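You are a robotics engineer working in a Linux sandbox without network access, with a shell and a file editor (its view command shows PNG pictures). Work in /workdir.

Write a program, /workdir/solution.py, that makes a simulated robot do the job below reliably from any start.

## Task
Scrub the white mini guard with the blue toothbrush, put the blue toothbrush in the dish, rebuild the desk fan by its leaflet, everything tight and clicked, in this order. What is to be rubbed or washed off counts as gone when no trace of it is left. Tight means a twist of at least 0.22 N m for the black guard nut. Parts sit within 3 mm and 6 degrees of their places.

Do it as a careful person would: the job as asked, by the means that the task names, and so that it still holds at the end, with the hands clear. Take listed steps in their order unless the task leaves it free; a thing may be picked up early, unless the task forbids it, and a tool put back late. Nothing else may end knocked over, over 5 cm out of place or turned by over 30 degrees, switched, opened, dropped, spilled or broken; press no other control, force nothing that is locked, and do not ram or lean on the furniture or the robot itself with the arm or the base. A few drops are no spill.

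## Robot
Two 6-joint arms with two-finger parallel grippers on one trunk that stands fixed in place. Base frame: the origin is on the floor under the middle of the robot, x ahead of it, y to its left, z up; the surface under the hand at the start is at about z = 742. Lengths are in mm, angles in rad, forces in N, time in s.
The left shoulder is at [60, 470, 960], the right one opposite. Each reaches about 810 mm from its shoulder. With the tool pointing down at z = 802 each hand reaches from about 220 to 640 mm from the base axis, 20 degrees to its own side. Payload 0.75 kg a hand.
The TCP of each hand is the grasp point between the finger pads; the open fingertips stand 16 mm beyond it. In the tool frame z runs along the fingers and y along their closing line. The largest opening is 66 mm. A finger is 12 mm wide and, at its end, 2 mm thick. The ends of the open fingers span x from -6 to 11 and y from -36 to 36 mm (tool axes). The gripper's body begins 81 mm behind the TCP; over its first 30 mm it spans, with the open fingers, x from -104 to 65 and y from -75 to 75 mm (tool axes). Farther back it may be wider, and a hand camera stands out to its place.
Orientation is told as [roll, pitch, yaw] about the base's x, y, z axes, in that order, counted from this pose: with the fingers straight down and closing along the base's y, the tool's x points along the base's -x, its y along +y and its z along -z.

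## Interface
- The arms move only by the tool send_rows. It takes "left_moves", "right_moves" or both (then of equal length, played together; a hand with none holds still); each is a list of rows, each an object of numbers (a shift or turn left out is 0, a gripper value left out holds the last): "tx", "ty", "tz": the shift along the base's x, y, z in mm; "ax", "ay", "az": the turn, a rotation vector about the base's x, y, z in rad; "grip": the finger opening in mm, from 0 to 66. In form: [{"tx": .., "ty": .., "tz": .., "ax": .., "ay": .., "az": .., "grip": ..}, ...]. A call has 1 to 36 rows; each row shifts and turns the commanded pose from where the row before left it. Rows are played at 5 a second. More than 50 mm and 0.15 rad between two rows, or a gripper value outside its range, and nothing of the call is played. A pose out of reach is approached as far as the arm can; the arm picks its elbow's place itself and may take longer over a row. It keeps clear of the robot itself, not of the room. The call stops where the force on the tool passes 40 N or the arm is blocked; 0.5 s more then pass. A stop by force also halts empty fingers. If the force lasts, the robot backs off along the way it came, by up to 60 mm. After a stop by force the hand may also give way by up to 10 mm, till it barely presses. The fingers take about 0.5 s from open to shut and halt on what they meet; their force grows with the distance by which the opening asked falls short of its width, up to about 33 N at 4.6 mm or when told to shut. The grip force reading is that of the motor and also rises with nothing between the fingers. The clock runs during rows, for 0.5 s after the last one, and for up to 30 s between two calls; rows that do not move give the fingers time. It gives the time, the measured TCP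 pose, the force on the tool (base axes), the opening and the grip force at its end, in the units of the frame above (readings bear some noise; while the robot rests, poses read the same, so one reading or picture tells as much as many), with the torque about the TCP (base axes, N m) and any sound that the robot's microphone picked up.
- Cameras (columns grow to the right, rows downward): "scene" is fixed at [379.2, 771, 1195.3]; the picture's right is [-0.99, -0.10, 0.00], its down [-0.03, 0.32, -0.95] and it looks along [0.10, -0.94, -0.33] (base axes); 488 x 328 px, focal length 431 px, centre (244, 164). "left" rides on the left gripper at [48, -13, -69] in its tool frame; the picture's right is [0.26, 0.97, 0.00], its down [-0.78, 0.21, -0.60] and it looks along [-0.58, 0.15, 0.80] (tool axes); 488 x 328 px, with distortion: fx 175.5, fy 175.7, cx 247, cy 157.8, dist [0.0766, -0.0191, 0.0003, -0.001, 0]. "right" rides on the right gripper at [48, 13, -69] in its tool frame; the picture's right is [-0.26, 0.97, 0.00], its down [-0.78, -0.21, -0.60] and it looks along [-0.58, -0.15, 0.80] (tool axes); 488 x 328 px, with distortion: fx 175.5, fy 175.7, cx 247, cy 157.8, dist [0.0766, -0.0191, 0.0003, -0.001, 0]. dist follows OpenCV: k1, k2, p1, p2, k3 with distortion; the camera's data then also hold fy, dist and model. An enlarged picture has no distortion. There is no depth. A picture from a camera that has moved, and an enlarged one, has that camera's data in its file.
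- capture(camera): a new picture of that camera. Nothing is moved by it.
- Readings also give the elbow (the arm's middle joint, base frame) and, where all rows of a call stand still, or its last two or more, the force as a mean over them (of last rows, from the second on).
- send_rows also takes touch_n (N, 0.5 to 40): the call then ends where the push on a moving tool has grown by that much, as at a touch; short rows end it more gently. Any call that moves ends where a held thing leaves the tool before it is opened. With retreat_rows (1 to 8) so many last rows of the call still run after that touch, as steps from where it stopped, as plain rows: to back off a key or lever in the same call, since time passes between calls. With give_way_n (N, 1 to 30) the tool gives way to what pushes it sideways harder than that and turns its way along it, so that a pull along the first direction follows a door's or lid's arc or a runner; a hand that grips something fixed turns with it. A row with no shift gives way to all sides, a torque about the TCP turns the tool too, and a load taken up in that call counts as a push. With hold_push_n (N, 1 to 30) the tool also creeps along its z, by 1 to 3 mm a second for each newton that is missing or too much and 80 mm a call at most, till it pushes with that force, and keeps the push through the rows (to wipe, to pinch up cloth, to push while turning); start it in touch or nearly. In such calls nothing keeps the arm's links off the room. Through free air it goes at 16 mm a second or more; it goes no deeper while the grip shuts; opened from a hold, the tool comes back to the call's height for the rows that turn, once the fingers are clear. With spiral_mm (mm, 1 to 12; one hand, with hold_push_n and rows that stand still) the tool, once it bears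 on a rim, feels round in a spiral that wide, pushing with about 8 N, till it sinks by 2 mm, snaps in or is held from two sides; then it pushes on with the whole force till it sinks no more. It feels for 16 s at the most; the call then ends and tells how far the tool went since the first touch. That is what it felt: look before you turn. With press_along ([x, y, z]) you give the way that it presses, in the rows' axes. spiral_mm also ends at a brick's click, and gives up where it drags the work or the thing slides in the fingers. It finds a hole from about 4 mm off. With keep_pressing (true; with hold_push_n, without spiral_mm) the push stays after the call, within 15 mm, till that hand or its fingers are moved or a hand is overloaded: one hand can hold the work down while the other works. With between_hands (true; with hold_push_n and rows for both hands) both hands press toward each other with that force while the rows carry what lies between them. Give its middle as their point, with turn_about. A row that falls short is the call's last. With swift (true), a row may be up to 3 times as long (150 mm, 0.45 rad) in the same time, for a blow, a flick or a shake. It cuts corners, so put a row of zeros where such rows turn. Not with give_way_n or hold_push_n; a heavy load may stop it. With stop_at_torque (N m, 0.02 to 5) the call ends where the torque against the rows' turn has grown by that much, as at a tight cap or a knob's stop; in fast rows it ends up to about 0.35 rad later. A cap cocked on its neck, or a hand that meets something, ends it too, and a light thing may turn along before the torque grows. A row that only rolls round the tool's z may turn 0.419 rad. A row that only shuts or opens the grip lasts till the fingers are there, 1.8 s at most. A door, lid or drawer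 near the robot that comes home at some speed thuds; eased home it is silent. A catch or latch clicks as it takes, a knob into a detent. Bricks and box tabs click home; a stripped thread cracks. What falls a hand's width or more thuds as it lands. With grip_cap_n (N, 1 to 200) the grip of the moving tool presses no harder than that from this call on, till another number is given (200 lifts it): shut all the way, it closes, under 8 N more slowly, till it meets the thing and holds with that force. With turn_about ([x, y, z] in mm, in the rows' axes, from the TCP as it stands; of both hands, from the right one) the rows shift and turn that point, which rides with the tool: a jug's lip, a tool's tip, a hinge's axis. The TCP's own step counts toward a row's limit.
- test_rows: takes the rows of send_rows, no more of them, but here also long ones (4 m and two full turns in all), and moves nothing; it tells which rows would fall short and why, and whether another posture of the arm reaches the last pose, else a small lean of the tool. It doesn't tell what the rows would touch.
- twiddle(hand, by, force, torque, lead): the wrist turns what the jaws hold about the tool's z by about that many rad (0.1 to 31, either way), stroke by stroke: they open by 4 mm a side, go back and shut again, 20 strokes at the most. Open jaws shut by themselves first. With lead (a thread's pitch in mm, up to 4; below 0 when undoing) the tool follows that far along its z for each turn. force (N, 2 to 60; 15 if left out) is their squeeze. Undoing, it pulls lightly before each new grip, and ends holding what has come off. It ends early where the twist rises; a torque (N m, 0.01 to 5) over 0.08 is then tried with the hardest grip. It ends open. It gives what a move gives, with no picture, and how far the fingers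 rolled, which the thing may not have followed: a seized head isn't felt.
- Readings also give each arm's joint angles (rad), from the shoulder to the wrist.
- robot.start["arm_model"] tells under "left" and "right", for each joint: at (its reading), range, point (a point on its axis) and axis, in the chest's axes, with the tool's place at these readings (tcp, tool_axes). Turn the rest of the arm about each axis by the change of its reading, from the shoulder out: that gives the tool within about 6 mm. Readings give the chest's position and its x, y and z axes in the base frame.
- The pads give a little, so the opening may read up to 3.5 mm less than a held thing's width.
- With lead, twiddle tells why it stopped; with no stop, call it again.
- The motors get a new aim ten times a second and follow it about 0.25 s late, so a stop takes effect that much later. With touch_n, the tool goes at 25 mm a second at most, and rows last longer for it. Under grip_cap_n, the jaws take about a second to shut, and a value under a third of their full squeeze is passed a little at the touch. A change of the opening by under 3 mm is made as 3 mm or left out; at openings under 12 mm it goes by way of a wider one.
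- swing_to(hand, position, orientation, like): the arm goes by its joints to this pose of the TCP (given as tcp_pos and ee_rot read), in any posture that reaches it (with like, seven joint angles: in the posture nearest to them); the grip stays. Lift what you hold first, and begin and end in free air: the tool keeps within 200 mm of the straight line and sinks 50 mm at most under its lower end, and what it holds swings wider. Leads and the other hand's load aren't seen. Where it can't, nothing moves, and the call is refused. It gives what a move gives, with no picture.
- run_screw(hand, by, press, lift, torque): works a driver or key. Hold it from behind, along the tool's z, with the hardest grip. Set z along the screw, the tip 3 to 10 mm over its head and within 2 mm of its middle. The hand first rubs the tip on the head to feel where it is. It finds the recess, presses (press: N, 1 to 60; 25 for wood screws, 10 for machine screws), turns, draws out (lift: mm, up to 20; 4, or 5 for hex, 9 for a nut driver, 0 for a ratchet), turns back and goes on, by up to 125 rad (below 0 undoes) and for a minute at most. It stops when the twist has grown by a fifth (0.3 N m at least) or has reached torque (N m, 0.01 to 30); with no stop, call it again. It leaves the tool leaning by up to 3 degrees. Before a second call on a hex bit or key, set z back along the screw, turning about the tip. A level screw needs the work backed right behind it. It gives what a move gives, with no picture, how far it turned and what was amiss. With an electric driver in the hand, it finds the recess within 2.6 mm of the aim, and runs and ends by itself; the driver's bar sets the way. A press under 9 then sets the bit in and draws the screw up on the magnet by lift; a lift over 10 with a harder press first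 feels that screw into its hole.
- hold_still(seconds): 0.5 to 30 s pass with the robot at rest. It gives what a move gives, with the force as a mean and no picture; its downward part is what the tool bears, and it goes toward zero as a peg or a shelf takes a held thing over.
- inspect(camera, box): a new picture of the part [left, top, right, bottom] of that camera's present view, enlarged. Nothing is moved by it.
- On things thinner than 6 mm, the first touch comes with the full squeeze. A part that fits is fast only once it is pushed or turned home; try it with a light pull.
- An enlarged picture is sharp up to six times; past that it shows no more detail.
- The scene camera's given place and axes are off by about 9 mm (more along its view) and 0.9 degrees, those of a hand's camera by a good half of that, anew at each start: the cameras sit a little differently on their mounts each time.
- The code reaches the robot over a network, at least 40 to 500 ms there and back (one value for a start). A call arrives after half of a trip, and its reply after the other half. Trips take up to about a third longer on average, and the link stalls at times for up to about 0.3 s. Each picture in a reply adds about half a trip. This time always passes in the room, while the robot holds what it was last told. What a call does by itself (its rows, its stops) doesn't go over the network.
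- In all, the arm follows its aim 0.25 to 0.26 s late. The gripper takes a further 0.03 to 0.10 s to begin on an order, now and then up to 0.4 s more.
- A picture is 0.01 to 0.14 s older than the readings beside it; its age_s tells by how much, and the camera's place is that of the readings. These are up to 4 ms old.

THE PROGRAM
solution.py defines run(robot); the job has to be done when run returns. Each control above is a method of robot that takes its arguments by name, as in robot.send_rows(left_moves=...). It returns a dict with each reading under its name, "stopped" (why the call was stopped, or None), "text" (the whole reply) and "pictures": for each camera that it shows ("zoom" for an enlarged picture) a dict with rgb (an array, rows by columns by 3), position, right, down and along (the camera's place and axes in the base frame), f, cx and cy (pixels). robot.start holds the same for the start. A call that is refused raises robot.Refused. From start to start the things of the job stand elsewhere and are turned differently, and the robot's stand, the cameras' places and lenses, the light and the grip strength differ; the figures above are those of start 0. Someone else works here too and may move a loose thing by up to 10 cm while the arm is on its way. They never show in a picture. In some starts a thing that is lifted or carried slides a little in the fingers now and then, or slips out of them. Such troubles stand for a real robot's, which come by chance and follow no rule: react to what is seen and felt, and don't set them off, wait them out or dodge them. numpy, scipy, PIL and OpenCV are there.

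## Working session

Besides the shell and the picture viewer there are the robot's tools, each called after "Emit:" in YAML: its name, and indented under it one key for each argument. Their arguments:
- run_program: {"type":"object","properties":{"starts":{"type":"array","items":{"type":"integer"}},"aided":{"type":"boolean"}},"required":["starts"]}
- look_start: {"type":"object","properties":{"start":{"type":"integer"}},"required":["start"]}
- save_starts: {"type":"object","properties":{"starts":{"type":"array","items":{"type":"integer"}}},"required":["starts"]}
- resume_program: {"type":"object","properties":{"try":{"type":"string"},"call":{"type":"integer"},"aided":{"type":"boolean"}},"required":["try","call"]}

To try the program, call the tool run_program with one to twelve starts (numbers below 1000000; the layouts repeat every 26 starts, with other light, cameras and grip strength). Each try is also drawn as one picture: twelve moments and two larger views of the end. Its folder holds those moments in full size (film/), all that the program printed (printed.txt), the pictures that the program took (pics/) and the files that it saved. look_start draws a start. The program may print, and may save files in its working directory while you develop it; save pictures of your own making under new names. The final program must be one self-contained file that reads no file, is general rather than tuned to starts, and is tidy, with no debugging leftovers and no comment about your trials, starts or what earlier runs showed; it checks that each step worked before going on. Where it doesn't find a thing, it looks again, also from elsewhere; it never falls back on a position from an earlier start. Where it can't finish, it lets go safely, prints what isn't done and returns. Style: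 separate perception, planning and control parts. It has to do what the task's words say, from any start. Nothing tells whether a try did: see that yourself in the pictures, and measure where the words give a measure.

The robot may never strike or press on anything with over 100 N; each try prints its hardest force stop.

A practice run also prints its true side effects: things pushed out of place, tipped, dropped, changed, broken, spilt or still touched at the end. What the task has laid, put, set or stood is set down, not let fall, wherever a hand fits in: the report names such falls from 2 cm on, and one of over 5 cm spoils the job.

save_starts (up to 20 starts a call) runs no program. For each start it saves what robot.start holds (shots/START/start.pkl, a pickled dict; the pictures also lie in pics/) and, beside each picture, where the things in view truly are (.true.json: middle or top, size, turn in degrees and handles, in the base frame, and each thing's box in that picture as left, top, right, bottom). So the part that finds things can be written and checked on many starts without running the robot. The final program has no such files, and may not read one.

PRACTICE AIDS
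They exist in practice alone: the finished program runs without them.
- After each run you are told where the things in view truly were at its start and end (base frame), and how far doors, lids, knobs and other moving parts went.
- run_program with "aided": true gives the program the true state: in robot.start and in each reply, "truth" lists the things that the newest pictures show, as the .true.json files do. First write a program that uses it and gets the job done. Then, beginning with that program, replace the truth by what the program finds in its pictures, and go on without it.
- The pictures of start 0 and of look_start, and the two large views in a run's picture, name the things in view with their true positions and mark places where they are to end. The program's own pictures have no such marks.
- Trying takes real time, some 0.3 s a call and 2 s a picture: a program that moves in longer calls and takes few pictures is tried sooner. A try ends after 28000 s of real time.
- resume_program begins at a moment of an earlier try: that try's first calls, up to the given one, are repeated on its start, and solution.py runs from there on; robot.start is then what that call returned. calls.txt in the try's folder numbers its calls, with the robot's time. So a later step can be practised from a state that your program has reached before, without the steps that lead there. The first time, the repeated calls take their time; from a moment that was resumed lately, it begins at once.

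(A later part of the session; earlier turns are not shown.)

```bash
cd /workdir && cat src/35_parts.py src/38_bench.py
```

```text
# ======================================================================
# Perception: the parts, each with its origin under its middle
# ======================================================================

Grasp = collections.namedtuple("Grasp", "tool cost")
GOOD_FIT = 0.4


@dataclasses.dataclass(eq=False)
class Part:
    name: str
    radius: float
    height: float
    period: float           # the turn after which it looks the same; 0 if it is round
    pattern: list           # marks by which it is found
    edges: np.ndarray       # edges by which it is measured
    solids: list
    grasps: tuple = ()
    width: float = 0.0      # the fingers' opening when they hold it
    opening: float = 0.0    # their opening when they come and go
    hands: tuple = SIDES    # those that may bring it to its place
    sure_fit: float = GOOD_FIT                                     # the rating that tells it from other things
    lying: np.ndarray = dataclasses.field(default_factory=pose)    # its pose on a level surface
    tumbles: tuple = (pose(),)                                     # how it may have turned over from there
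    fallen_pattern: list = None                                    # marks that it shows in all those poses

    @property
    def yaws(self):
        """The turns at which to try its pattern."""
        return np.arange(0, self.period, 6 / self.radius) if self.period else [0.0]

    def rating(self, fit):
        """How good a fit is; a guard's rings match at any turn, so its tabs must match too."""
        return min(fit.share, fit.turn_share + 0.15) if self.period == math.pi else fit.share

    def fit_standing(self, guess, views):
        return fit_edges(self.edges, guess, views, leeway(4, 2, 0.005, 0.04 if self.period else 0.001), 10)

    def fit_tumbled(self, guess, views):
        """The best fit if the part may lie aslant, at another height or turned over."""
        views = sorted(views, key=lambda view: -view.shows(apply(guess, self.edges[None, :, :3])).mean().round(1))[:6]
        fits = [fit_loosely(self.edges, guess @ tumble, views) for tumble in self.tumbles]
        return max([self.fit_standing(guess, views)] + fits, key=self.rating)


def round_grasps(z, leans, yaws=(0.0,)):
    """Grasps across a round part, down to the height z; a hand that leans far forward has its camera too low to see it well."""
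    return tuple(Grasp(fingertip([0, 0, z], lean, yaw), 3 * lean ** 2 + 30 * max(0.0, lean - 0.6))
                 for lean in leans for yaw in yaws)


MOTOR_TOP, TAB_TOP, PIN_REACH = 94.5, 38.0, 113.0
SMALL_LEANS = (-0.15, 0, 0.15, 0.3, 0.45, 0.6, 0.75)

MOTOR = Part(
    "motor", 80, 144, 2 * math.pi,
    halo(LIGHT, 0.6, 95, 36, 48, 16) + stripe(LIGHT, 0.5, 38, (62, 70, 78), 3, 22),
    np.vstack([ring(LIGHT, 41.4, MOTOR_TOP, 60, side=FAR), ring(LIGHT, 41.4, MOTOR_TOP, 32, side=NEAR),
               rod(DARK, (0, 0, MOTOR_TOP + 21), (0, 0, MOTOR_TOP + 30), 3, 4)]
              + [rod(DARK, (27 * s, 0, MOTOR_TOP + 1), (27 * s, 0, MOTOR_TOP + 6), 2.5, 2) for s in BOTH]
              + [ring(LIGHT, 2.6, 11.5, 6, 46 * s, 46 * t) for s in BOTH for t in BOTH]),
    [solid(0, 12, half=(58, 58)), solid(0, 66, half=(22, 57)), solid(0, MOTOR_TOP, r=42),
     solid(28, 56, 52, r=12.5), solid(20, 47, 70, r=12.5), solid(9, 37, 86, r=12.5),
     solid(90, 144, r=12), solid(90, 103, half=(27, 0), r=2.5)])

WHITE_GUARD = Part(
    "white mini guard", 122, 38, math.pi,
    halo(LIGHT, 0.5, 3, 31, 44, 10) + halo(LIGHT, 0.4, 3, 19, 5, 6) + stripe(LIGHT, 0.4, 38, (-119, -108, 108, 119), 5, 17),
    np.vstack([ring(LIGHT, 37.1, 2, 48), ring(LIGHT, 100, 36, 48, wire=2.1), ring(LIGHT, 74, 6, 24, wire=1.3)]
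              + [flanks(LIGHT, (x, x + 15), 9, TAB_TOP) for x in (103, -118)]
              + [rod(DARK, (PIN_REACH * s, 0, TAB_TOP), (PIN_REACH * s, 0, 46), 3, 4) for s in BOTH]
              + [ring(DARK, 3.4, 2, 8, 27 * s) for s in BOTH]),
    [solid(0, 3, r=37), solid(3, 7, r=75), solid(6, 14, r=86, hole=79), solid(10, 22, r=94, hole=87), solid(18, 38, r=102, hole=95)]
    + [solid(33, TAB_TOP, 111 * s, half=(11, 9)) for s in BOTH] + [solid(TAB_TOP, 54, PIN_REACH * s, r=3) for s in BOTH],
    tuple(Grasp(pose(rot_z(0.5 + math.pi * k / 4)) @ pose(rot_y(0.43), [100, 0, 36]) @ pinch([0, 0, 0], lean, s * math.pi / 2, 20),
                8 * lean ** 2) for k in range(4) for s in BOTH for lean in (0, 0.25, 0.5)),
    width=2.1, opening=26)

TEAL_RIM = halo(TEAL, 0.4, 3, 100, 109, 16) + stripe(TEAL, 0.5, 3, (-118, -109, 109, 118), 4, 17)

TEAL_GUARD = Part(
    "teal front guard", 122, 46, math.pi, TEAL_RIM,
    np.vstack([ring(-TEAL, 14.3, 46, 30), ring(TEAL, 100.3, 2, 48, wire=2.5), ring(TEAL, 74, 25, 16, wire=1.4)]
              + [ring(tone, r, z, 16, PIN_REACH * s, side=side) for s in BOTH
                 for tone, r, z, side in ((TEAL, 9, 4, FAR), (TEAL, 9, 0, NEAR), (-TEAL, 4.1, 4, NEAR))]),
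    [solid(0, 12, r=103), solid(10, 22, r=94), solid(20, 28, r=78), solid(26, 33, r=48), solid(32, 46, r=19)]
    + [solid(0, 4, PIN_REACH * s, r=9) for s in BOTH],
    round_grasps(35, (0, 0.3, 0.45, 0.6, 0.7, -0.6, -0.7, -0.8, -0.9, -1.0), np.arange(12) * math.pi / 12),
    width=36, opening=58, fallen_pattern=TEAL_RIM + halo(TEAL, 0.7, 45, 17, 6, 20))

IMPELLER = Part(
    "yellow impeller", 24, 40, 0,
    halo(YELLOW, 0.4, 20, 66, 84, 24) + halo(YELLOW, 0.5, 38, 10, 100, 12),
    np.vstack([ring(LIGHT, 18, 40, 24, side=NEAR), ring(DARK, 15.8, 40), ring(LIGHT, 10.1, 40, 24), ring(DARK, 3.3, 40, 12)]),
    [solid(0, 40, r=18), solid(1, 22, r=76)],
    round_grasps(26, (0, 0.2, 0.4, 0.55, 0.7, 0.8, 0.9)), width=34.3, opening=56, sure_fit=0.48)

NUT = Part(
    "black guard nut", 24, 14, 0,
    halo(BLACK, 0.3, 13, 17, 27, 16) + halo(BLACK, 0.15, 13, 16, 3, 8) + halo(GREY, 0.1, 13, 17, 27, 8),
    drum(BLACK, 20.8, 0, 14, 48), [solid(0, 14, r=21)],
    round_grasps(4.5, SMALL_LEANS), width=40.6, opening=53, sure_fit=0.45)

CAP = Part(
    "orange rim cap", 12, 16, 0,
    halo(ORANGE, 0.45, 15, 4, 16) + halo(RED, 0.16, 15, 4, 16),
    drum(ORANGE, 7.9, 0, 15), [solid(0, 16, r=8)],
    round_grasps(5.5, SMALL_LEANS), width=14.8, opening=26, sure_fit=0.57)

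BRUSH_HEAD = np.array([85.0, 0.0, 8.7])
BRISTLE_TIP = np.array([94.0, 0.0, 3.0])
BRUSH_AXIS = pose(rot_y(0.08), [0, 0, 20])
HANDLE_AXIS = pose(p=[0, 0, 23.8])
BRUSH_SECTIONS = [(-92, 23.5, 1.9, 1.6), (-82, 23.6, 4.4, 3.1), (-70, 23.8, 6.0, 4.4), (-55, 23.9, 7.1, 4.8),
                  (-31, 23.8, 5.9, 4.4), (-9, 24.0, 6.9, 3.8), (10, 23.7, 5.0, 3.6), (21, 21.7, 3.5, 3.2),
                  (32, 17.3, 3.4, 2.9), (40, 14.5, 3.5, 2.9), (56, 13.8, 3.9, 2.5), (68, 13.5, 6.4, 2.5), (87, 13.3, 6.5, 2.7)]


def brush_roll(angle, axis=BRUSH_AXIS):
    return axis @ pose(rot([angle, 0, 0])) @ inverse(axis)


BRUSH = Part(
    "blue toothbrush", 98, 28, 2 * math.pi,
    stripe(BLUE, 0.9, 20, (-80, -60, -40, -20, 0), 3, 14) + stripe(BLUE, 0.9, 11, (45, 68, 84), 1.5, 14)
    + marks(BLUE, 0.8, 20, [(-82, 0), (84, 0), (-42, 5), (-42, -5)], [(-106, 0), (108, 0), (42, 6), (42, -6)]),
    np.vstack([spine(BLUE, BRUSH_SECTIONS, 5), ring(BLUE, 5.5, 14, 16, 88.5)[[-3, -2, -1, 0, 1, 2]],
               ring(BLUE, 1.0, 23.2, 8, -93.3)[3:5]]),
    [solid(20, 28, x, half=(6, 0), r=6) for x in (-83, -59, -35, -11, 13)]
    + [solid(12, 23, 35, half=(6, 0), r=4), solid(11, 17, 55, half=(6, 0), r=4), solid(3, 17, 80, half=(9, 0), r=6)],
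    tuple(Grasp(pinch(BRUSH_HEAD, lean, math.pi + skew), 20 * abs(lean - 0.03) + 50 * abs(skew))
          for lean in np.arange(0.1, -0.3, -0.07) for skew in (0, 0.05, -0.05)),
    width=11.0, opening=28, hands=("right",), lying=pose(rot_y(-0.11), [0, 0, -9]),
    tumbles=tuple(BRUSH_AXIS @ pose(rot_z(yaw)) @ inverse(BRUSH_AXIS) @ brush_roll(k * math.pi / 2)
                  for yaw in (0, math.pi) for k in range(4)),
    fallen_pattern=stripe(BLUE, 0.7, 9, (-84, -74, -62, -50, 28, 34, 50, 62, 74, 84), 0.5, 14)
    + marks(BLUE, 0.7, 9, [(84, 0), (-84, 0)] * 2, [(102, 3), (-102, 3), (102, -3), (-102, -3)]))


def rolled_brush(roll):
    """The brush as a part that lies rolled by this angle and is carried by its handle."""
    grasps = [Grasp(HANDLE_AXIS @ pose(rot([-roll, 0, 0])) @ pinch([x, 0, 0], lean, yaw, 2.5), 3 * lean ** 2 + abs(x + 30) / 15)
              for x, lean, yaw in itertools.product((-48, -30, -10), np.arange(-0.75, 0.8, 0.25), (0, math.pi))]
    return dataclasses.replace(BRUSH, grasps=grasps, hands=SIDES, lying=BRUSH.lying @ brush_roll(roll))


DISH = Part(
    "dish", 116, 13, math.pi,
    stripe(LIGHT, 0.4, 3, (-90, -45, 0, 45, 90), 17, 35)
    + marks(LIGHT, 0.4, 3, [(99 * s, 10 * t) for s in BOTH for t in BOTH], [(119 * s, 10 * t) for s in BOTH for t in BOTH]),
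    np.vstack([rod(LIGHT, (-100, 28 * s, 12), (100, 28 * s, 12), 1.3, 12) for s in BOTH]
              + [rod(LIGHT, (111 * s, -20, 12), (111 * s, 20, 12), 1.3, 5) for s in BOTH]),
    [solid(0, 3, half=(110, 27)), solid(0, 13, half=(100, 17), r=13, hole=7)])

BRUSH_REST = [solid(0, 6, -26, half=(47, 13)), solid(0, 19, -66, half=(4, 13)), solid(0, 19, 10, half=(4, 13))]

# The leaflets and the other jobs' gear stand round the mat; both are given from the motor.
MAT = np.array([[-170.0, -185.0], [350.0, 420.0]])
SURROUNDINGS = [block((foot + step, 600), ys, 1.75 * next_step)
                for foot, ys in ((348, (-112, 316)), (196, (447, 900)))
                for step, next_step in itertools.pairwise((0, 15, 35, 60, 85, 115, 160))]
SURROUNDINGS += [block((-170, 55), (432, 900), 30), solid(0, 9, 120, 467, r=35), solid(0, 68, 120, 467, r=27),
                 solid(0, 150, 120, 467, r=12), block((-60, 600), (570, 900), 105),
                 block((-10, 600), (-900, -210), 10), block((-10, 600), (-900, -360), 80)]
ROBOT_STAND = block((-300, 182), (-700, 700), 835)


# ======================================================================
# Perception: what lies where
# ======================================================================

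@dataclasses.dataclass(eq=False)
class Thing:
    part: Part
    pose: np.ndarray = None
    came_from: np.ndarray = None
    lost: bool = False
    mounted: bool = False

    @property
    def middle(self):
        return apply(self.pose, 0.6 * self.part.height * UP)


def inside(area, points):
    return ((points[..., :2] > area[0]) & (points[..., :2] < area[1])).all(-1)


class Bench:
    """The things of the job, as they were last seen."""

    AREA = np.array([[200.0, -500.0], [870.0, 480.0]])

    def __init__(self):
        self.things = [Thing(part) for part in (MOTOR, WHITE_GUARD, TEAL_GUARD, IMPELLER, BRUSH, DISH, NUT, CAP, CAP)]
        self.motor, self.white, self.teal, self.impeller, self.brush, self.dish, self.nut, *self.caps = self.things
        self.plane = np.array([0.0, 0.0, TABLE_Z])
        self.fixtures = np.array([ROBOT_STAND])
        self.brush_rest = None

    def floor(self, p):
        return self.plane @ [p[0] - 500, p[1], 1]

    def standing(self, p, yaw=0.0):
        return upright([p[0], p[1], self.floor(p)], yaw)

    def solids(self, *without):
        return np.vstack([self.fixtures] + [placed(t.part.solids, t.pose) for t in self.things
                                            if t.pose is not None and t not in without])

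    def on_mat(self, points):
        return self.motor.pose is None or inside(self.motor.pose[:2, 3] + MAT, points)

    def behind_motor(self, eye, points):
        """Which of these points near the table the motor hides from an eye."""
        if self.motor.pose is None:
            return np.False_
        start, ray = points - self.motor.pose[:3, 3], eye - points
        passes = [norm((start + ray * (z - start[..., 2:]) / ray[..., 2:])[..., :2]) for z in (45, 70, MOTOR_TOP)]
        return (np.min(passes, axis=0) < 48) & (start[..., 2] < 30)

    def levelled(self, part, T):
        """A measured pose, made exactly level if the part lies on the mat."""
        foot = T @ inverse(part.lying)
        on_mat = tilt_of(foot) < 0.03 + 1.5 / part.radius and abs(foot[2, 3] - self.floor(foot[:3, 3])) < 4
        return upright(foot[:3, 3], yaw_of(foot)) @ part.lying if on_mat else T

    def best_match(self, thing, matches, views, fitting):
        """The pose, of those where a thing's pattern matches, that its edges bear out best; None if there is none."""
        part, best, found = thing.part, 0.17, None
        twins = [t.pose for t in self.things if t.part is part and t is not thing and t.pose is not None]
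        for score, guess in sorted(matches, key=lambda match: -match[0]):
            top = apply(guess, part.height * UP)
            if score > max(0.46, math.sqrt(best)) and gaps(top[None], self.fixtures).min() > -6:
                fit = fitting(guess, [view for view in views if not self.behind_motor(view.eye, top)] or views)
                worth = score ** 2 * part.rating(fit) * (part.rating(fit) > part.sure_fit)
                if worth > best and all(norm(difference(fit.pose, twin)[:3]) > 14 for twin in twins):
                    best, found = worth, fit.pose
        return found

    def find_again(self, thing, wide, narrow, area):
        """The pose in an area of a thing that may have been moved or dropped, even onto something; None if it isn't there."""
        part, matches = thing.part, []
        pattern, rim = part.fallen_pattern or part.pattern, part.radius + 80
        for height in (0, 20, 45, 75, 105, 135):
            mosaic = Mosaic(wide, area[0] - rim, area[1] + rim, self.plane[2] + height, self.behind_motor)
            matches += mosaic.matches(pattern, part.yaws, 3 if height else 6, functools.partial(inside, area))
        matches = [home_in(pattern, guess, wide) for _, guess in sorted(matches, key=lambda match: -match[0])[:14]]
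        return self.best_match(thing, [(score, T @ part.lying) for score, T in matches], narrow, part.fit_tumbled)

    def take_stock(self, wide, narrow):
        """Finds the things that are still missing in the views of a survey."""
        mosaic = Mosaic(wide, *self.AREA, self.plane[2], self.behind_motor)
        for thing in self.things:
            if thing.pose is None:
                matches = mosaic.matches(thing.part.pattern, thing.part.yaws, 12, self.on_mat)
                thing.pose = self.best_match(thing, matches, narrow, thing.part.fit_standing)
        return [t for t in self.things if t.pose is None]

    def furnish(self):
        """Sets the table's plane and the fixed obstacles, once every thing has been found."""
        feet = np.array([t.pose[:3, 3] for t in (self.motor, self.white, self.teal, self.impeller, self.nut)])
        rows = np.vstack([np.column_stack([feet[:, :2] - [500, 0], np.ones(len(feet))]), 120 * np.eye(3)[:2]])
        self.plane = np.linalg.lstsq(rows, np.r_[feet[:, 2], 0, 0], rcond=None)[0]
        for thing in (self.nut, *self.caps):
            thing.pose = self.standing(thing.pose[:3, 3])
        self.brush_rest = self.brush.pose
        self.fixtures = np.vstack([ROBOT_STAND, placed(SURROUNDINGS, upright(self.motor.pose[:3, 3])),
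                                   placed(BRUSH_REST, self.brush_rest)])


DUST_BINS, SPOT_WIDTH = 60, 6.7


def dustiness(view, guard):
    """For each of the white guard's spokes, how much its picture varies along it; NaN where it is hidden."""
    points = apply(guard, np.arange(45, 68, 0.5)[:, None, None] * spokes(12 * DUST_BINS) + 4 * UP)
    grey, seen = ndimage.uniform_filter(view.sample(view.log_colour, points).mean(-1), 2), view.shows(points)
    seen = seen[4:] & seen[:-4]
    change, share = (x.mean(0).reshape(DUST_BINS, -1).mean(1) for x in (np.abs(grey[4:] - grey[:-4]) * seen, seen))
    return np.where(share > 0.3, change / np.maximum(share, 0.3), math.nan)


def dust_spots(levels, threshold):
    """Angles on the white guard at which to brush, spread over each dusty arc."""
    dusty = ndimage.median_filter(levels, 5, mode="wrap") > threshold
    first, spots = int(np.argmin(dusty)), []
    for arc, in ndimage.find_objects(ndimage.label(np.roll(dusty, -first))[0]):
        length = arc.stop - arc.start
        count = max(1, round(length / SPOT_WIDTH))
        spots += [(first + arc.start + length * (i + 0.5) / count) * 2 * math.pi / DUST_BINS for i in range(count)]
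    return spots
```

```bash
cd /workdir && cat src/50_plan.py
```

```text
# ======================================================================
# Planning: postures and routes
# ======================================================================

class Trouble(Exception):
    """A step did not go as planned; it may be tried again."""


REACH = 596.0
ROUTE_MARGIN = 22.0


@functools.lru_cache(maxsize=None)
def hand_points(opening):
    """Points on the gripper's surface, in the tool frame."""
    points = [(x, s * (opening / 2 + y), z) for s in BOTH
              for z, back, front, thick in ((16, -3, 8, 2), (8, -6, 10, 6), (0, -9, 13, 10), (-20, -17, 19, 16), (-44, -27, 27, 24))
              for x, y in ((back, 0), (front, 0), (back / 2, thick), (front / 2, thick))]
    points += [(x, y, -75) for x in (-18, 0, 18) for y in (-75, -55, -35, 35, 55, 75)]
    points += [(x, y, -95) for x in (-30, 30) for y in (-75, -45, -15, 15, 45, 75)]
    points += [(x, y, z) for x, z in ((50, -68), (65, -79), (-52, -92), (-70, -92), (-88, -92), (-106, -92)) for y in (-24, -8, 8, 24)]
    points += [(x, y, z) for x, z in ((65, -95), (-114, -135)) for y in (-24, 0, 24)]
    return np.vstack([points] + [38 * spokes(6) + z * UP for z in (-130, -175, -225)])


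def strain(kin, T):
    """How awkward a tool pose is for an arm; infinite if the arm can't take it."""
    stretch = math.hypot(*kin.wrist(T))
    if stretch > REACH + 4:
        return math.inf
    q = kin.joints(T)
    q[5] -= kin.joint_error[5]
    wrist_bend = q[4] * (1.0 if abs(q[3]) < math.pi / 2 else abs(math.sin(q[3])))
    if (q < kin.LOW).any() or (q > kin.HIGH).any() or wrist_bend < kin.LOW[4]:
        return math.inf
    excess = np.maximum(0, [(stretch - 550) / 28, (stretch - 593) / 2.5, (q[1] - 1.15) / 0.015, (0.5 - wrist_bend) / 0.2,
                            (abs(q[5]) - 2.85) / 0.12])
    return excess @ excess + 0.15 * (q[3] ** 2 + q[5] ** 2)


def crowding(points, solids, wanted=12.0):
    """A cost that grows as the points come nearer to the solids than is wanted."""
    return float(((np.maximum(0, wanted - gaps(points, solids)) / wanted) ** 3).sum()) * 12


def posture_cost(kin, T, opening, solids, floor):
    """The cost of bringing the hand to T along its fingers and of lifting it from there."""
    if (cost := strain(kin, T)) == math.inf or (cost := max(cost, strain(kin, raised(T, 25)))) == math.inf:
        return math.inf
    points = apply(T, hand_points(opening))
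    fingers = hand_points(opening)[:, 2] > -50
    if points[fingers, 2].min() < floor + 1 or points[~fingers, 2].min() < floor + 12:
        return math.inf
    tight = crowding(np.vstack([points, points - 30 * T[:3, 2]]), solids)
    return math.inf if tight > 12 and gaps(points, solids).min() < -0.5 else cost + tight


def within_reach(kin, T, slack=0.5):
    """T, drawn in level toward the shoulder if the arm is too short for it, and tilted if the wrist can't bend so far."""
    wrist = kin.wrist(T)
    share = math.sqrt(max(0.0, (REACH + slack) ** 2 - wrist[2] ** 2)) / norm(wrist[:2])
    q = kin.joints(shifted(T, wrist * [1, 1, 0] * min(0.0, share - 1)))
    q[4] = min(q[4], kin.HIGH[4] + 0.02)
    return kin.forward(q)


def vertical(kin, T, z):
    """Poses from T up to the height z."""
    return [within_reach(kin, P) for P in [T] + between(T, raised(T, max(0.0, z - T[2, 3])), 10, 1)]


def sweep(kin, A, B):
    """Poses from A to B that keep a held thing level if the wrist allows it, whichever way it has to turn."""
    def split(T):
        M = T[:3, :3] @ TOOL_DOWN
        yaw = math.atan2(M[1, 0] - M[0, 1], M[0, 0] + M[1, 1])
        return np.r_[T[:3, 3], rotvec(rot_z(-yaw) @ M), yaw]

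    def poses(turn):
        count = 2 + int(max(norm(b[:3] - a[:3]) / 14, norm(b[3:6] - a[3:6]) / 0.05, abs(turn) / 0.1))
        return [within_reach(kin, pose(rot_z(v[6]) @ rot(v[3:6]) @ TOOL_DOWN, v[:3]))
                for v in np.linspace(a, np.r_[b[:6], a[6] + turn], count)]

    a, b = split(A), split(B)
    short = wrap(b[6] - a[6])
    for turn in (short, short - math.copysign(2 * math.pi, short)):
        path = poses(turn)
        q = np.array([kin.joints(T) for T in path])
        if np.abs(np.diff(q, axis=0)).max() < 0.8 and np.abs(q[:, 3::2]).max() <= max(2.95, np.abs(q[[0, -1], 3::2]).max()):
            return path
    return [kin.forward(angles) for angles in np.linspace(kin.joints(A), kin.joints(B), 50)]


def way_out(kin, T, points, solids):
    """The pose beside T, or T itself, from which the hand can rise most freely."""
    def cost(shift):
        start = within_reach(kin, shifted(T, shift))
        path = between(T, start, 8, 1) + vertical(kin, start, TABLE_Z + 230)[1:]
        return 0.02 * norm(shift) + sum(crowding(apply(P, points), solids, min(18.0, 6 + norm((P - T)[:3, 3]) / 8)) for P in path)

    room = np.array([gaps(apply(P, points), solids) for P in vertical(kin, T, TABLE_Z + 230)])
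    if (room > np.minimum(room[0] - 1, 10)).all():
        return T
    solids = solids[room.min(0) < 140]
    shifts = [np.zeros(3)] + [d * way + rise * UP for way in spokes(12)
                              for d, rise in ((15, 3), (35, 3), (60, 3), (30, 30), (60, 45), (90, 30), (90, 60), (125, 60))]
    return within_reach(kin, shifted(T, min(shifts, key=cost)))


def route(kin, start, goal, points, solids, floor):
    """Legs of poses that take these points of the tool from start to goal, no higher than need be."""
    ends = [way_out(kin, T, points, solids) for T in (start, goal)]
    solids = np.vstack([solids, block((0, 1500), (-1500, 1500), floor)])
    best, legs = -math.inf, None
    for z in np.arange(min(start[2, 3], goal[2, 3], 1090), 1100, 15):
        up, down = (vertical(kin, T, z) for T in ends)
        across = sweep(kin, up[-1], down[-1])
        room = gaps(np.vstack([apply(T, points) for T in across]), solids).min()
        if room > best + 1:
            best, legs = room, [[start, up[0]], up, across, down[::-1], [down[0], goal]]
        if room >= ROUTE_MARGIN:
            break
    if best < 3:
        raise Trouble("there is no free way for the hand")
    return [leg for leg in legs if not is_near(leg[0], leg[-1], 0.5)]


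def vantage(kin, target, distance, points, solids, turn=0.0, lean=0.0, aim=0.13):
    """A free tool pose from which the hand's camera sees the target, about as turned and leaning as asked."""
    def view_from(yaw, slant, far):
        R = tool_rotation(bearing(target - kin.shoulder) + yaw, slant)
        return pose(R, target - R @ (kin.mount[:3, 3] + far * unit([-aim, -0.04 * kin.sign, 1])))

    def cost(choice):
        T = view_from(*choice)
        away = 12 * (choice[0] - turn) ** 2 + 25 * (choice[1] - lean) ** 2 + (choice[2] - distance) / 12
        return away + strain(kin, T) + 4 * crowding(apply(T, points), solids, 35.0)

    choice = min(itertools.product((turn, turn * 0.6, turn * 0.3), np.arange(-0.1, 1.0, 0.1),
                                   distance + np.array([0, 30, 70, 120])), key=cost)
    return within_reach(kin, view_from(*choice))


# ======================================================================
# Planning: which hand takes what, how, and by way of where
# ======================================================================

Hold = collections.namedtuple("Hold", "cost pose roll")
Leg = collections.namedtuple("Leg", "cost side grasp start end")
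Stroke = collections.namedtuple("Stroke", "cost ends hand handle")


def alike(part, T, count):
    """The poses in which a part lies just as it does at T; so many if it is round."""
    return [T @ pose(rot_z(turn)) for turn in np.arange(0, 2 * math.pi - 0.01, part.period or 2 * math.pi / count)]


def least(holds):
    return min((hold.cost for hold in holds.values()), default=math.inf)


class Planner:
    FERRY_COST = 7.0

    def __init__(self, bench, kins):
        self.bench, self.kins = bench, kins
        self.mishaps = []

    def wariness(self, T):
        """A cost for tool poses like those in which a hand has run into something."""
        offs = [difference(T, mishap) for mishap in self.mishaps if norm((T - mishap)[:3, 3]) < 70]
        return sum(25 * max(0.0, 1 - norm(off[3:]) / 0.8) for off in offs)

    def holds(self, part, T, solids, yaws=60, sides=SIDES):
        """The best hold on a part lying at T, for each hand and grasp that has one."""
        found, poses, floor = {}, alike(part, T, yaws), self.bench.floor(T[:3, 3])
        solids = solids[gaps(apply(T, [50 * UP]), solids) < 160 + part.radius]
        for side in sides:
            for index, grasp in enumerate(part.grasps):
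                costs = [posture_cost(self.kins[side], P @ grasp.tool, part.opening, solids, floor) + self.wariness(P @ grasp.tool)
                         for P in poses]
                if min(costs) < math.inf:
                    P = poses[int(np.argmin(costs))]
                    found[side, index] = Hold(min(costs) + grasp.cost / 2, P, self.kins[side].joints(P @ grasp.tool)[5])
        return found

    @staticmethod
    def best_leg(part, taking, leaving):
        """The best carry between two sets of holds; a leaning hand swings wide when it rolls."""
        best = Leg(math.inf, None, None, None, None)
        for side, index in taking.keys() & leaving.keys():
            first, last, grasp = taking[side, index], leaving[side, index], part.grasps[index]
            cost = first.cost + last.cost + 15 * norm(grasp.tool[:2, 2]) ** 2 * max(0.0, abs(first.roll - last.roll) - 2.2) ** 2
            best = min(best, Leg(cost, side, grasp, first.pose, last.pose), key=lambda leg: leg.cost)
        return best

    def spots(self, part, solids):
        """Free places on the mat for a part, well apart, each with its cost."""
        corner, points, found = self.bench.motor.pose[:2, 3] + MAT + [[35, 20], [-110, -20]], outline(part.solids), []
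        for yaw in np.arange(0, part.period or 0.1, math.pi / 6):
            poses = [self.bench.standing(p, yaw) @ part.lying for p in itertools.product(*(np.arange(a, b, 16) for a, b in corner.T))]
            room = np.array([gaps(apply(T, points), solids).min() for T in poses])
            chosen = []
            for i in np.argsort(-room):
                if room[i] > 9 and all(norm(poses[i][:2, 3] - T[:2, 3]) > 35 for T, _ in chosen):
                    chosen.append((poses[i], 25 / room[i]))
            found += chosen
        return found

    def by_way_of_mat(self, thing, seat, solids, later):
        """The best leg to a place on the mat, costed with the leg that goes on from there among `later` solids."""
        part = thing.part
        taking, seating = self.holds(part, thing.pose, solids), self.holds(part, seat, later, sides=part.hands)
        best = self.best_leg(part, {}, {})
        for spot, cost in self.spots(part, later):
            onward = self.holds(part, spot, later, 16)
            cost += self.FERRY_COST + min(self.best_leg(part, onward, seating).cost,
                                          math.inf if later is solids else least(onward) + 2 * self.FERRY_COST)
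            if cost < best.cost:
                leg = self.best_leg(part, taking, onward if later is solids else self.holds(part, spot, solids, 16))
                best = min(best, leg._replace(cost=leg.cost + cost), key=lambda leg: leg.cost)
        return best

    def next_leg(self, thing, seat):
        """The next carry that brings a thing toward its seat, and whether it ends there."""
        part, solids = thing.part, self.bench.solids(thing)
        direct = self.best_leg(part, self.holds(part, thing.pose, solids), self.holds(part, seat, solids, sides=part.hands))
        if direct.cost > self.FERRY_COST + 3:
            ferry = self.by_way_of_mat(thing, seat, solids, solids)
            if ferry.cost < direct.cost:
                return ferry, False
        if direct.cost == math.inf:
            raise Trouble(f"no hand can bring the {part.name} to its place")
        return direct, True

    def clearing_leg(self, thing, seat, cover):
        """A carry that takes a thing out from where `cover` will overhang it; None if it can stay."""
        solids = self.bench.solids(thing)
        later = np.vstack([solids, cover])
        now, then = (least(self.holds(thing.part, thing.pose, s)) for s in (solids, later))
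        above = apply(thing.pose, np.outer(np.arange(0, 200, 10), UP))
        if then < now + 3 and gaps(above, cover).min() > thing.part.radius + 20:
            return None
        leg = self.by_way_of_mat(thing, seat, solids, later)
        return leg if leg.cost < math.inf else None

    def resting_place(self, thing, side, held):
        """Where a hand can best set down a thing as it holds it now, so that it is easy to take again."""
        part, solids = thing.part, self.bench.solids(thing)

        def cost(T):
            return posture_cost(self.kins[side], T @ held, part.opening, solids, self.bench.floor(T[:3, 3]))

        if part is not BRUSH and tilt_of(thing.came_from) < 0.05 and cost(thing.came_from) < 8:
            return thing.came_from
        options = [(extra + least(self.holds(part, spot, solids, 12, part.hands)), min(alike(part, spot, 12), key=cost))
                   for spot, extra in self.spots(part, solids)]
        lowest, place = min(((extra + cost(T), T) for extra, T in options), key=lambda o: o[0], default=(math.inf, None))
        return place if lowest < math.inf else thing.came_from

    def best_touch(self, thing, poses):
        """The hand and the one of these tool poses with which shut fingers best touch a thing; None if there is none."""
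        solids, options = self.bench.solids(thing), list(itertools.product(SIDES, poses))
        costs = [10 * norm(T[:2, 2]) ** 2 + posture_cost(self.kins[side], raised(T, 8), 0, solids, TABLE_Z) for side, T in options]
        return options[int(np.argmin(costs))] if min(costs) < math.inf else None

    def pressing_touch(self, thing):
        top = apply(thing.pose, thing.part.height * UP)
        return self.best_touch(thing, [fingertip(top, lean, yaw) for lean in np.arange(0, 0.8, 0.1) for yaw in np.arange(-3, 3, 0.25)])

    def rescuing_leg(self):
        """A carry by the handle that brings the brush, however it lies, toward its rest.

        There its head hangs free and rolls it onto its bristles; the hand slants to give that a start.
        """
        brush, options = self.bench.brush, []
        roll = round(roll_of(brush.pose) / (math.pi / 2)) * math.pi / 2
        by_handle = dataclasses.replace(brush, part=rolled_brush(roll))
        for way, slant in itertools.product(BOTH if abs(roll) > 3 else [np.sign(roll)], (0.8, 0.6, 0.3) if roll else [0.0]):
            with contextlib.suppress(Trouble):
                seat = self.bench.brush_rest @ pose(p=[0, -6 * way, 2]) @ brush_roll(roll - way * slant, HANDLE_AXIS)
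                leg, _ = self.next_leg(by_handle, seat)
                options.append(leg._replace(cost=leg.cost + 100 * max(0.0, 0.4 + abs(roll) / 8 - slant)))
        if not options:
            raise Trouble("no hand can get at the toothbrush")
        return min(options, key=lambda leg: leg.cost)

    def scrubbing_leg(self):
        """A carry of the white guard to where it can be turned and both hands reach it well; None if it can stay."""
        guard, solids = self.bench.white, self.bench.solids(self.bench.white, self.bench.brush)
        swept = np.vstack([outline(WHITE_GUARD.solids[:5]), 123 * spokes(40) + 33 * UP])

        def cost(T):
            left, right = (norm((T[:3, 3] - kin.shoulder)[:2]) for kin in self.kins.values())
            excess = np.maximum(0, [left - 510, right - 660, 370 - T[0, 3], 2 * min(400 - T[0, 3], left - 445)])
            return 2 * crowding(apply(T, swept), solids, 30.0) + excess @ excess / 25 ** 2

        spots = [self.bench.standing(p, yaw_of(guard.pose)) for p in itertools.product(range(320, 520, 10), range(0, 280, 10))]
        spot = min(spots, key=cost)
        if cost(guard.pose) < cost(spot) + 1.5:
            return None
        leg = self.best_leg(WHITE_GUARD, *(self.holds(WHITE_GUARD, T, solids) for T in (guard.pose, spot)))
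        return leg if leg.cost < math.inf else None

    def strokes(self, place, spot, held):
        """The ways, best first, for the right hand to brush a spot on the white guard with only the bristles touching.

        They run toward the shoulder and away from it, since the arm gives way sideways.
        """
        kin, middle = self.kins["right"], apply(place, 53.5 * heading(spot) + 3.5 * UP)
        solids = np.vstack([self.bench.solids(self.bench.brush, self.bench.white), placed(WHITE_GUARD.solids[2:], place)])
        solids = solids[gaps(middle[None], solids) < 200]
        shapes = apply(held, hand_points(BRUSH.width)), outline(BRUSH.solids[:-1])
        homeward, found = bearing(kin.shoulder - middle), []
        for turn, tilt in itertools.product(np.arange(-1, 1.1, 0.25), np.arange(0.3, 0.8, 0.08)):
            R = rot_z(homeward + turn) @ rot_y(tilt)
            ends = [pose(R, middle + 12 * s * heading(homeward) - R @ BRISTLE_TIP) for s in BOTH]
            cost = strain(kin, ends[1] @ held) + 15 * (tilt - 0.45) ** 2
            if cost < 10:
                hand, handle = (np.vstack([apply(T, points) for T in ends]) for points in shapes)
                cost += 2 * crowding(handle, solids, 18.0) + 2 * crowding(hand, solids, 8.0)
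                found.append(Stroke(cost, ends, np.vstack([hand, hand + 50 * UP]), np.vstack([handle, handle + 50 * UP])))
        return sorted((stroke for stroke in found if stroke.cost < 10), key=lambda stroke: stroke.cost)

    def scrubbing_hold(self, held, spots):
        """How the left hand is to grip and turn the white guard, and the strokes for which it then leaves room.

        Clockwise turns are preferred, so that one hold after another brings all spots round.
        """
        guard, kin = self.bench.white, self.kins["left"]
        solids, floor = self.bench.solids(guard, self.bench.brush), self.bench.floor(guard.middle)
        places = {step: guard.pose @ pose(rot_z(step * math.pi / 8)) for step in range(-7, 3)}
        ways = functools.cache(lambda step, spot: self.strokes(places[step], spot, held))
        options = []
        for half, grasp, steps in itertools.product((0, math.pi), WHITE_GUARD.grasps, (range(0, -8, -1), range(3))):
            grasp = grasp._replace(tool=pose(rot_z(half)) @ grasp.tool)
            tool, worst = guard.pose @ grasp.tool, 0.0
            for step in steps:
                before, tool = kin.joints(tool), places[step] @ grasp.tool
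                worst = max(worst, posture_cost(kin, tool, WHITE_GUARD.opening, solids, floor))
                if worst > 10 or abs(kin.joints(tool)[5]) > 2.8 or np.abs(kin.joints(tool) - before).max() > 1.5:
                    break
                holder = apply(tool, hand_points(2))
                free = [next((way for way in ways(step, spot) if cdist(holder, way.handle).min() > 30
                              and cdist(holder, way.hand).min() > 44), None) for spot in spots]
                strokes = [way for way in free if way is not None]
                cost = worst + grasp.cost + 2 * step + sum(way.cost - 16 for way in strokes)
                options.append((Leg(cost, "left", grasp, guard.pose, places[step]), strokes))
        if not options:
            raise Trouble("the left hand can't hold the white guard")
        return min(options, key=lambda option: option[0].cost)
```

```bash
cd /workdir && cat src/60_arm.py
```

```text
# ======================================================================
# Control: the arms
# ======================================================================

class Link:
    """The robot, its newest readings and the sounds that it has heard."""

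    MAX_ROWS = 36

    def __init__(self, robot):
        self.robot = robot
        self.readings = robot.start
        self.sounds = []

    def call(self, name, **arguments):
        try:
            reply = getattr(self.robot, name)(**arguments)
        except self.robot.Refused as refusal:
            raise Trouble(f"the robot refused {name}: {refusal}") from refusal
        if "left_tcp_pos" in reply:
            self.readings = reply
        if reply.get("heard"):
            self.sounds.append(str(reply["heard"]))
        return reply

    def play(self, aims, rest=0, **options):
        """Sends each arm through its commanded poses; returns why that was stopped, or None."""
        rows = {arm: arm.rows(poses) for arm, poses in aims.items()}
        count = max(map(len, rows.values())) + rest
        for queue in rows.values():
            queue += [(queue[-1][0], {})] * (count - len(queue))
        for first in range(0, count, self.MAX_ROWS):
            batch = {arm: queue[first:first + self.MAX_ROWS] for arm, queue in rows.items()}
            moves = {f"{arm.side}_moves": [row for _, row in queue] for arm, queue in batch.items()}
            stopped = self.call("send_rows", **moves, **options)["stopped"]
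            for arm, queue in batch.items():
                arm.note_command(queue[-1][0], stopped)
            if stopped:
                return stopped
        return None


def eased(count):
    """Shares of a way, one for each row, that start and end gently."""
    u = (np.arange(count) + 1) / count
    return 0.4 * u + 0.6 * u * u * (3 - 2 * u)


class Arm:
    """Moves one hand in true poses, making up for its joints' sag and friction."""

    STIFFNESS = np.array([43.0, 265.0, 227.0, 78.0, 37.0, 10.4])
    STEADY_BOX = [70, 0, 418, 234]

    def __init__(self, link, side):
        self.link, self.side = link, side
        self.kin = Kinematics(side)
        self.lens = Lens(link.robot.start["pictures"][side])
        self.parking = pose(tool_rotation(0), [300, -450 * self.kin.sign, 1010])
        self.command = None
        self.adrift = True
        self.lead = np.zeros(6)
        self.load = None
        self.grasp = None

    def reading(self, name):
        return self.link.readings[f"{self.side}_{name}"]

    @property
    def read_pose(self):
        return pose(Rotation.from_euler("xyz", self.reading("ee_rot")).as_matrix() @ TOOL_DOWN, self.reading("tcp_pos"))

    @property
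    def joints(self):
        return self.kin.joints(self.read_pose) + self.kin.joint_error

    @property
    def pose(self):
        return self.kin.forward(self.joints)

    @property
    def opening(self):
        return self.reading("gripper_width")

    @property
    def has_lost_load(self):
        return self.load is not None and self.opening < 0.4 * self.load.part.width

    @property
    def points(self):
        """Points on the hand and on what it holds, in the tool frame."""
        points = hand_points(round(self.opening))
        return points if self.load is None else np.vstack([points, apply(inverse(self.grasp), outline(self.load.part.solids))])

    def sag_and_band(self, q):
        """Middle and half width of the range by which a joint's aim leads it without moving it."""
        tool, points, axes = self.kin.chain(q)
        masses = (0.8 * (points[1] + 0.7 * (points[2] - points[1])) + 0.75 * (points[2] + 0.62 * (points[3] - points[2]))
                  + 0.85 * (points[3] + 75 * tool[:3, 2]) - 2.4 * points[1])
        torque = np.cross(masses, -9.81 * UP) @ axes[1] / 1000
        return np.array([0, -2.8 * torque, -6, 0, 0, 0]) / 1000, np.array([2, 2 * abs(torque) + 0.5, 8, 3, 4, 2]) / 1000

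    def anchor(self):
        """Gives the arm an aim that is known to the program, where it stands."""
        q = self.kin.joints(self.read_pose)
        aim = self.kin.forward(q + self.sag_and_band(q)[0])
        self.link.call("swing_to", hand=self.side, position=aim[:3, 3].tolist(), like=list(self.reading("joint angles")),
                       orientation=Rotation.from_matrix(aim[:3, :3] @ TOOL_DOWN).as_euler("xyz").tolist())
        self.command, self.adrift = aim, False

    def note_command(self, aim, stopped):
        """After a stop the arm's aim is only roughly known, until it is anchored again."""
        self.command = self.read_pose if stopped else aim
        self.adrift = self.adrift or bool(stopped)

    def review_command(self):
        """Near its full reach the robot leaves part of a stretch undone; in free air the elbow shows how much."""
        q, aim, wrist = self.kin.joints(self.read_pose), self.kin.joints(self.command), self.kin.wrist(self.command)
        sag, band = self.sag_and_band(q)
        aim[2] = q[2] + sag[2] + np.clip(aim[2] - q[2] - sag[2], -1.4 * band[2], 1.4 * band[2])
        if norm(wrist) > 560:
            self.command = shifted(self.command, wrist * (norm(self.kin.wrist(self.kin.forward(aim))) / norm(wrist) - 1))

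    def aims(self, joint_path):
        """Commanded poses that take the arm through these true joint angles."""
        out, before = [], self.joints
        for q in joint_path:
            sag, band = self.sag_and_band(q)
            self.lead = np.clip(self.lead + (q - before) / 0.001, -1, 1)
            out.append(self.kin.forward(q - self.kin.joint_error + sag + 0.7 * band * self.lead))
            before = q
        return out

    def rows(self, aims):
        out, before = [], self.command
        for aim in aims:
            for T in between(before, aim, 48.0, 0.145):
                step = as_played(difference(T, before))
                before = nudged(before, step)
                out.append((before, as_row(step)))
        return out

    def send(self, aims, rest=0):
        if self.has_lost_load:
            raise Trouble(f"the {self.load.part.name} has slipped out of the fingers")
        stopped = self.link.play({self: aims}, rest)
        if stopped:
            raise Trouble(f"the {self.side} hand was stopped: {stopped}")

    def follow(self, path, speed):
        """Goes along closely spaced poses, at `speed` mm a row."""
        joints = np.array([self.kin.joints(T) for T in path])
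        if np.abs(np.diff(joints, axis=0)).max() > 1.2:
            raise Trouble(f"the {self.side} wrist would have to flip")
        steps = np.maximum(norm(np.diff([T[:3, 3] for T in path], axis=0)), 230 * np.abs(np.diff(joints, axis=0)).max(1))
        way = np.r_[0, np.cumsum(steps)]
        stations = way[-1] * eased(math.ceil(way[-1] / speed) + 1)
        self.send(self.aims(np.column_stack([np.interp(stations, way, q) for q in joints.T])))
        if not is_near(self.pose, path[-1], 45):
            self.adrift = True
            raise Trouble(f"the {self.side} hand has fallen short")

    def line(self, T, speed=12.0):
        self.follow([self.pose] + [within_reach(self.kin, P, 3) for P in between(self.pose, T, 8, 0.05)], speed)

    def settle(self, T, tolerance=0.5):
        """Eases the hand onto a pose nearby, against its joints' friction; the height matters least."""
        scale = np.array([1, 1, 0.5, 60, 60, 60])
        for slack in tolerance * np.linspace(1, 2.8, 12):
            if not is_near(T, self.pose, 28):
                raise Trouble(f"the {self.side} hand has not got to its place")
            self.review_command()
            error = difference(T, self.pose)
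            if norm((error * scale)[:3]) < slack and norm(error[3:]) < 0.024 * slack:
                return
            q = self.joints
            sag, band = self.sag_and_band(q)
            J = self.kin.jacobian(q) * scale[:, None]
            damping = np.diag([120, 60, 60, 10, 10, 10]) * (1.0 if norm((error * scale)[:3]) < 2.5 else 0.2)
            step = np.linalg.solve(J.T @ J + damping ** 2, J.T @ (error * scale))
            lead = self.kin.joints(self.command) + self.kin.joint_error - q - sag
            way = np.sign(step) * (np.abs(step) * norm(J.T) > 0.15)
            lead = np.where(way != 0, way * np.clip(way * lead + 0.08 * band, 0.55 * band, 2 * band) + step, 0.7 * lead)
            self.lead = np.clip(lead / band, -1, 1)
            self.send([self.kin.forward(q + sag + lead - self.kin.joint_error)])

    def reach(self, T, speed=8.0, tolerance=0.5):
        self.line(T, speed)
        self.settle(within_reach(self.kin, T, 4.5), tolerance)

    def circle(self, T, radius):
        """Aims the hand once round a pose, on a level circle."""
        poses = [shifted(T, radius * way) for way in spokes(10)] + [T]
        self.send(self.aims([self.kin.joints(within_reach(self.kin, P, 3)) for P in poses]))

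    def relax(self):
        """Takes the push off whatever the hand bears on."""
        self.lead[:] = 0
        self.send(self.aims([self.joints]))

    def yielding(self):
        """How far the joints' aims must lead for each newton with which the fingertips are to press down."""
        return self.kin.jacobian(self.joints, apply(self.pose, [0, 0, 14]))[2] / -1000 / self.STIFFNESS

    def press(self, limit, done):
        """Presses straight down where the hand touches, harder and harder until `done` or the limit in N."""
        start = self.pose
        self.line(raised(start, -4), 3)
        pushed, lowered = self.yielding(), self.kin.joints(raised(self.pose, -1)) - self.joints
        aim = self.kin.joints(self.command)
        for force in np.arange(3, 1.4 * limit, 3):
            felt = self.reading("ft_force")
            if done() or felt[2] > limit or norm(felt) > 35 or norm(difference(self.pose, start)[:3]) > 5:
                break
            self.send([self.kin.forward(aim + force * (0.65 * pushed + 0.43 * lowered))])
        self.relax()

    def roll(self, angle, step, **options):
        """Turns the hand about its fingers' axis; returns why that was stopped, or None."""
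        count = math.ceil(abs(angle) / step) or 1
        twist = as_played(np.r_[0, 0, 0, angle / count * self.command[:3, 2]])
        stopped = self.link.call("send_rows", **{f"{self.side}_moves": [as_row(twist)] * count}, **options)["stopped"]
        self.note_command(nudged(self.command, count * twist), stopped)
        return stopped

    def set_fingers(self, opening, force=200):
        rows = [{"grip": float(opening)}] + [{}] * (1 if opening else 2)
        reply = self.link.call("send_rows", **{f"{self.side}_moves": rows}, grip_cap_n=force)
        self.note_command(self.command, reply["stopped"])

    def pause(self):
        self.link.call("hold_still", seconds=0.5)

    def come_to_rest(self):
        try:
            self.anchor()
        except Trouble:
            self.pause()

    def picture(self):
        return View(self.link.call("capture", camera=self.side)["pictures"][self.side], self.kin, self.opening)

    def enlarged(self, box):
        return View(self.link.call("inspect", camera=self.side, box=box)["pictures"]["zoom"], self.kin, self.opening)

    def close_up(self, point, radius):
        """An enlarged picture of what lies within the radius of a point."""
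        ahead = apply(inverse(self.pose @ self.kin.mount), point)
        across = unit(np.cross([0, 1, 0], ahead))
        down = unit(np.cross(ahead, across))
        pixels = self.lens.project(ahead + radius * np.array([across, -across, down, -down]))
        low = np.clip(pixels.min(0), 0, self.lens.size - 60)
        high = np.clip(pixels.max(0), low + 55, self.lens.size)
        return self.enlarged([int(v) for v in (*low, *high)])


def as_played(twist):
    """A row's twist, rounded as the robot rounds it."""
    return np.r_[twist[:3].round(1), twist[3:].round(4)]


def as_row(twist):
    return dict(zip(("tx", "ty", "tz", "ax", "ay", "az"), twist.tolist()))
```

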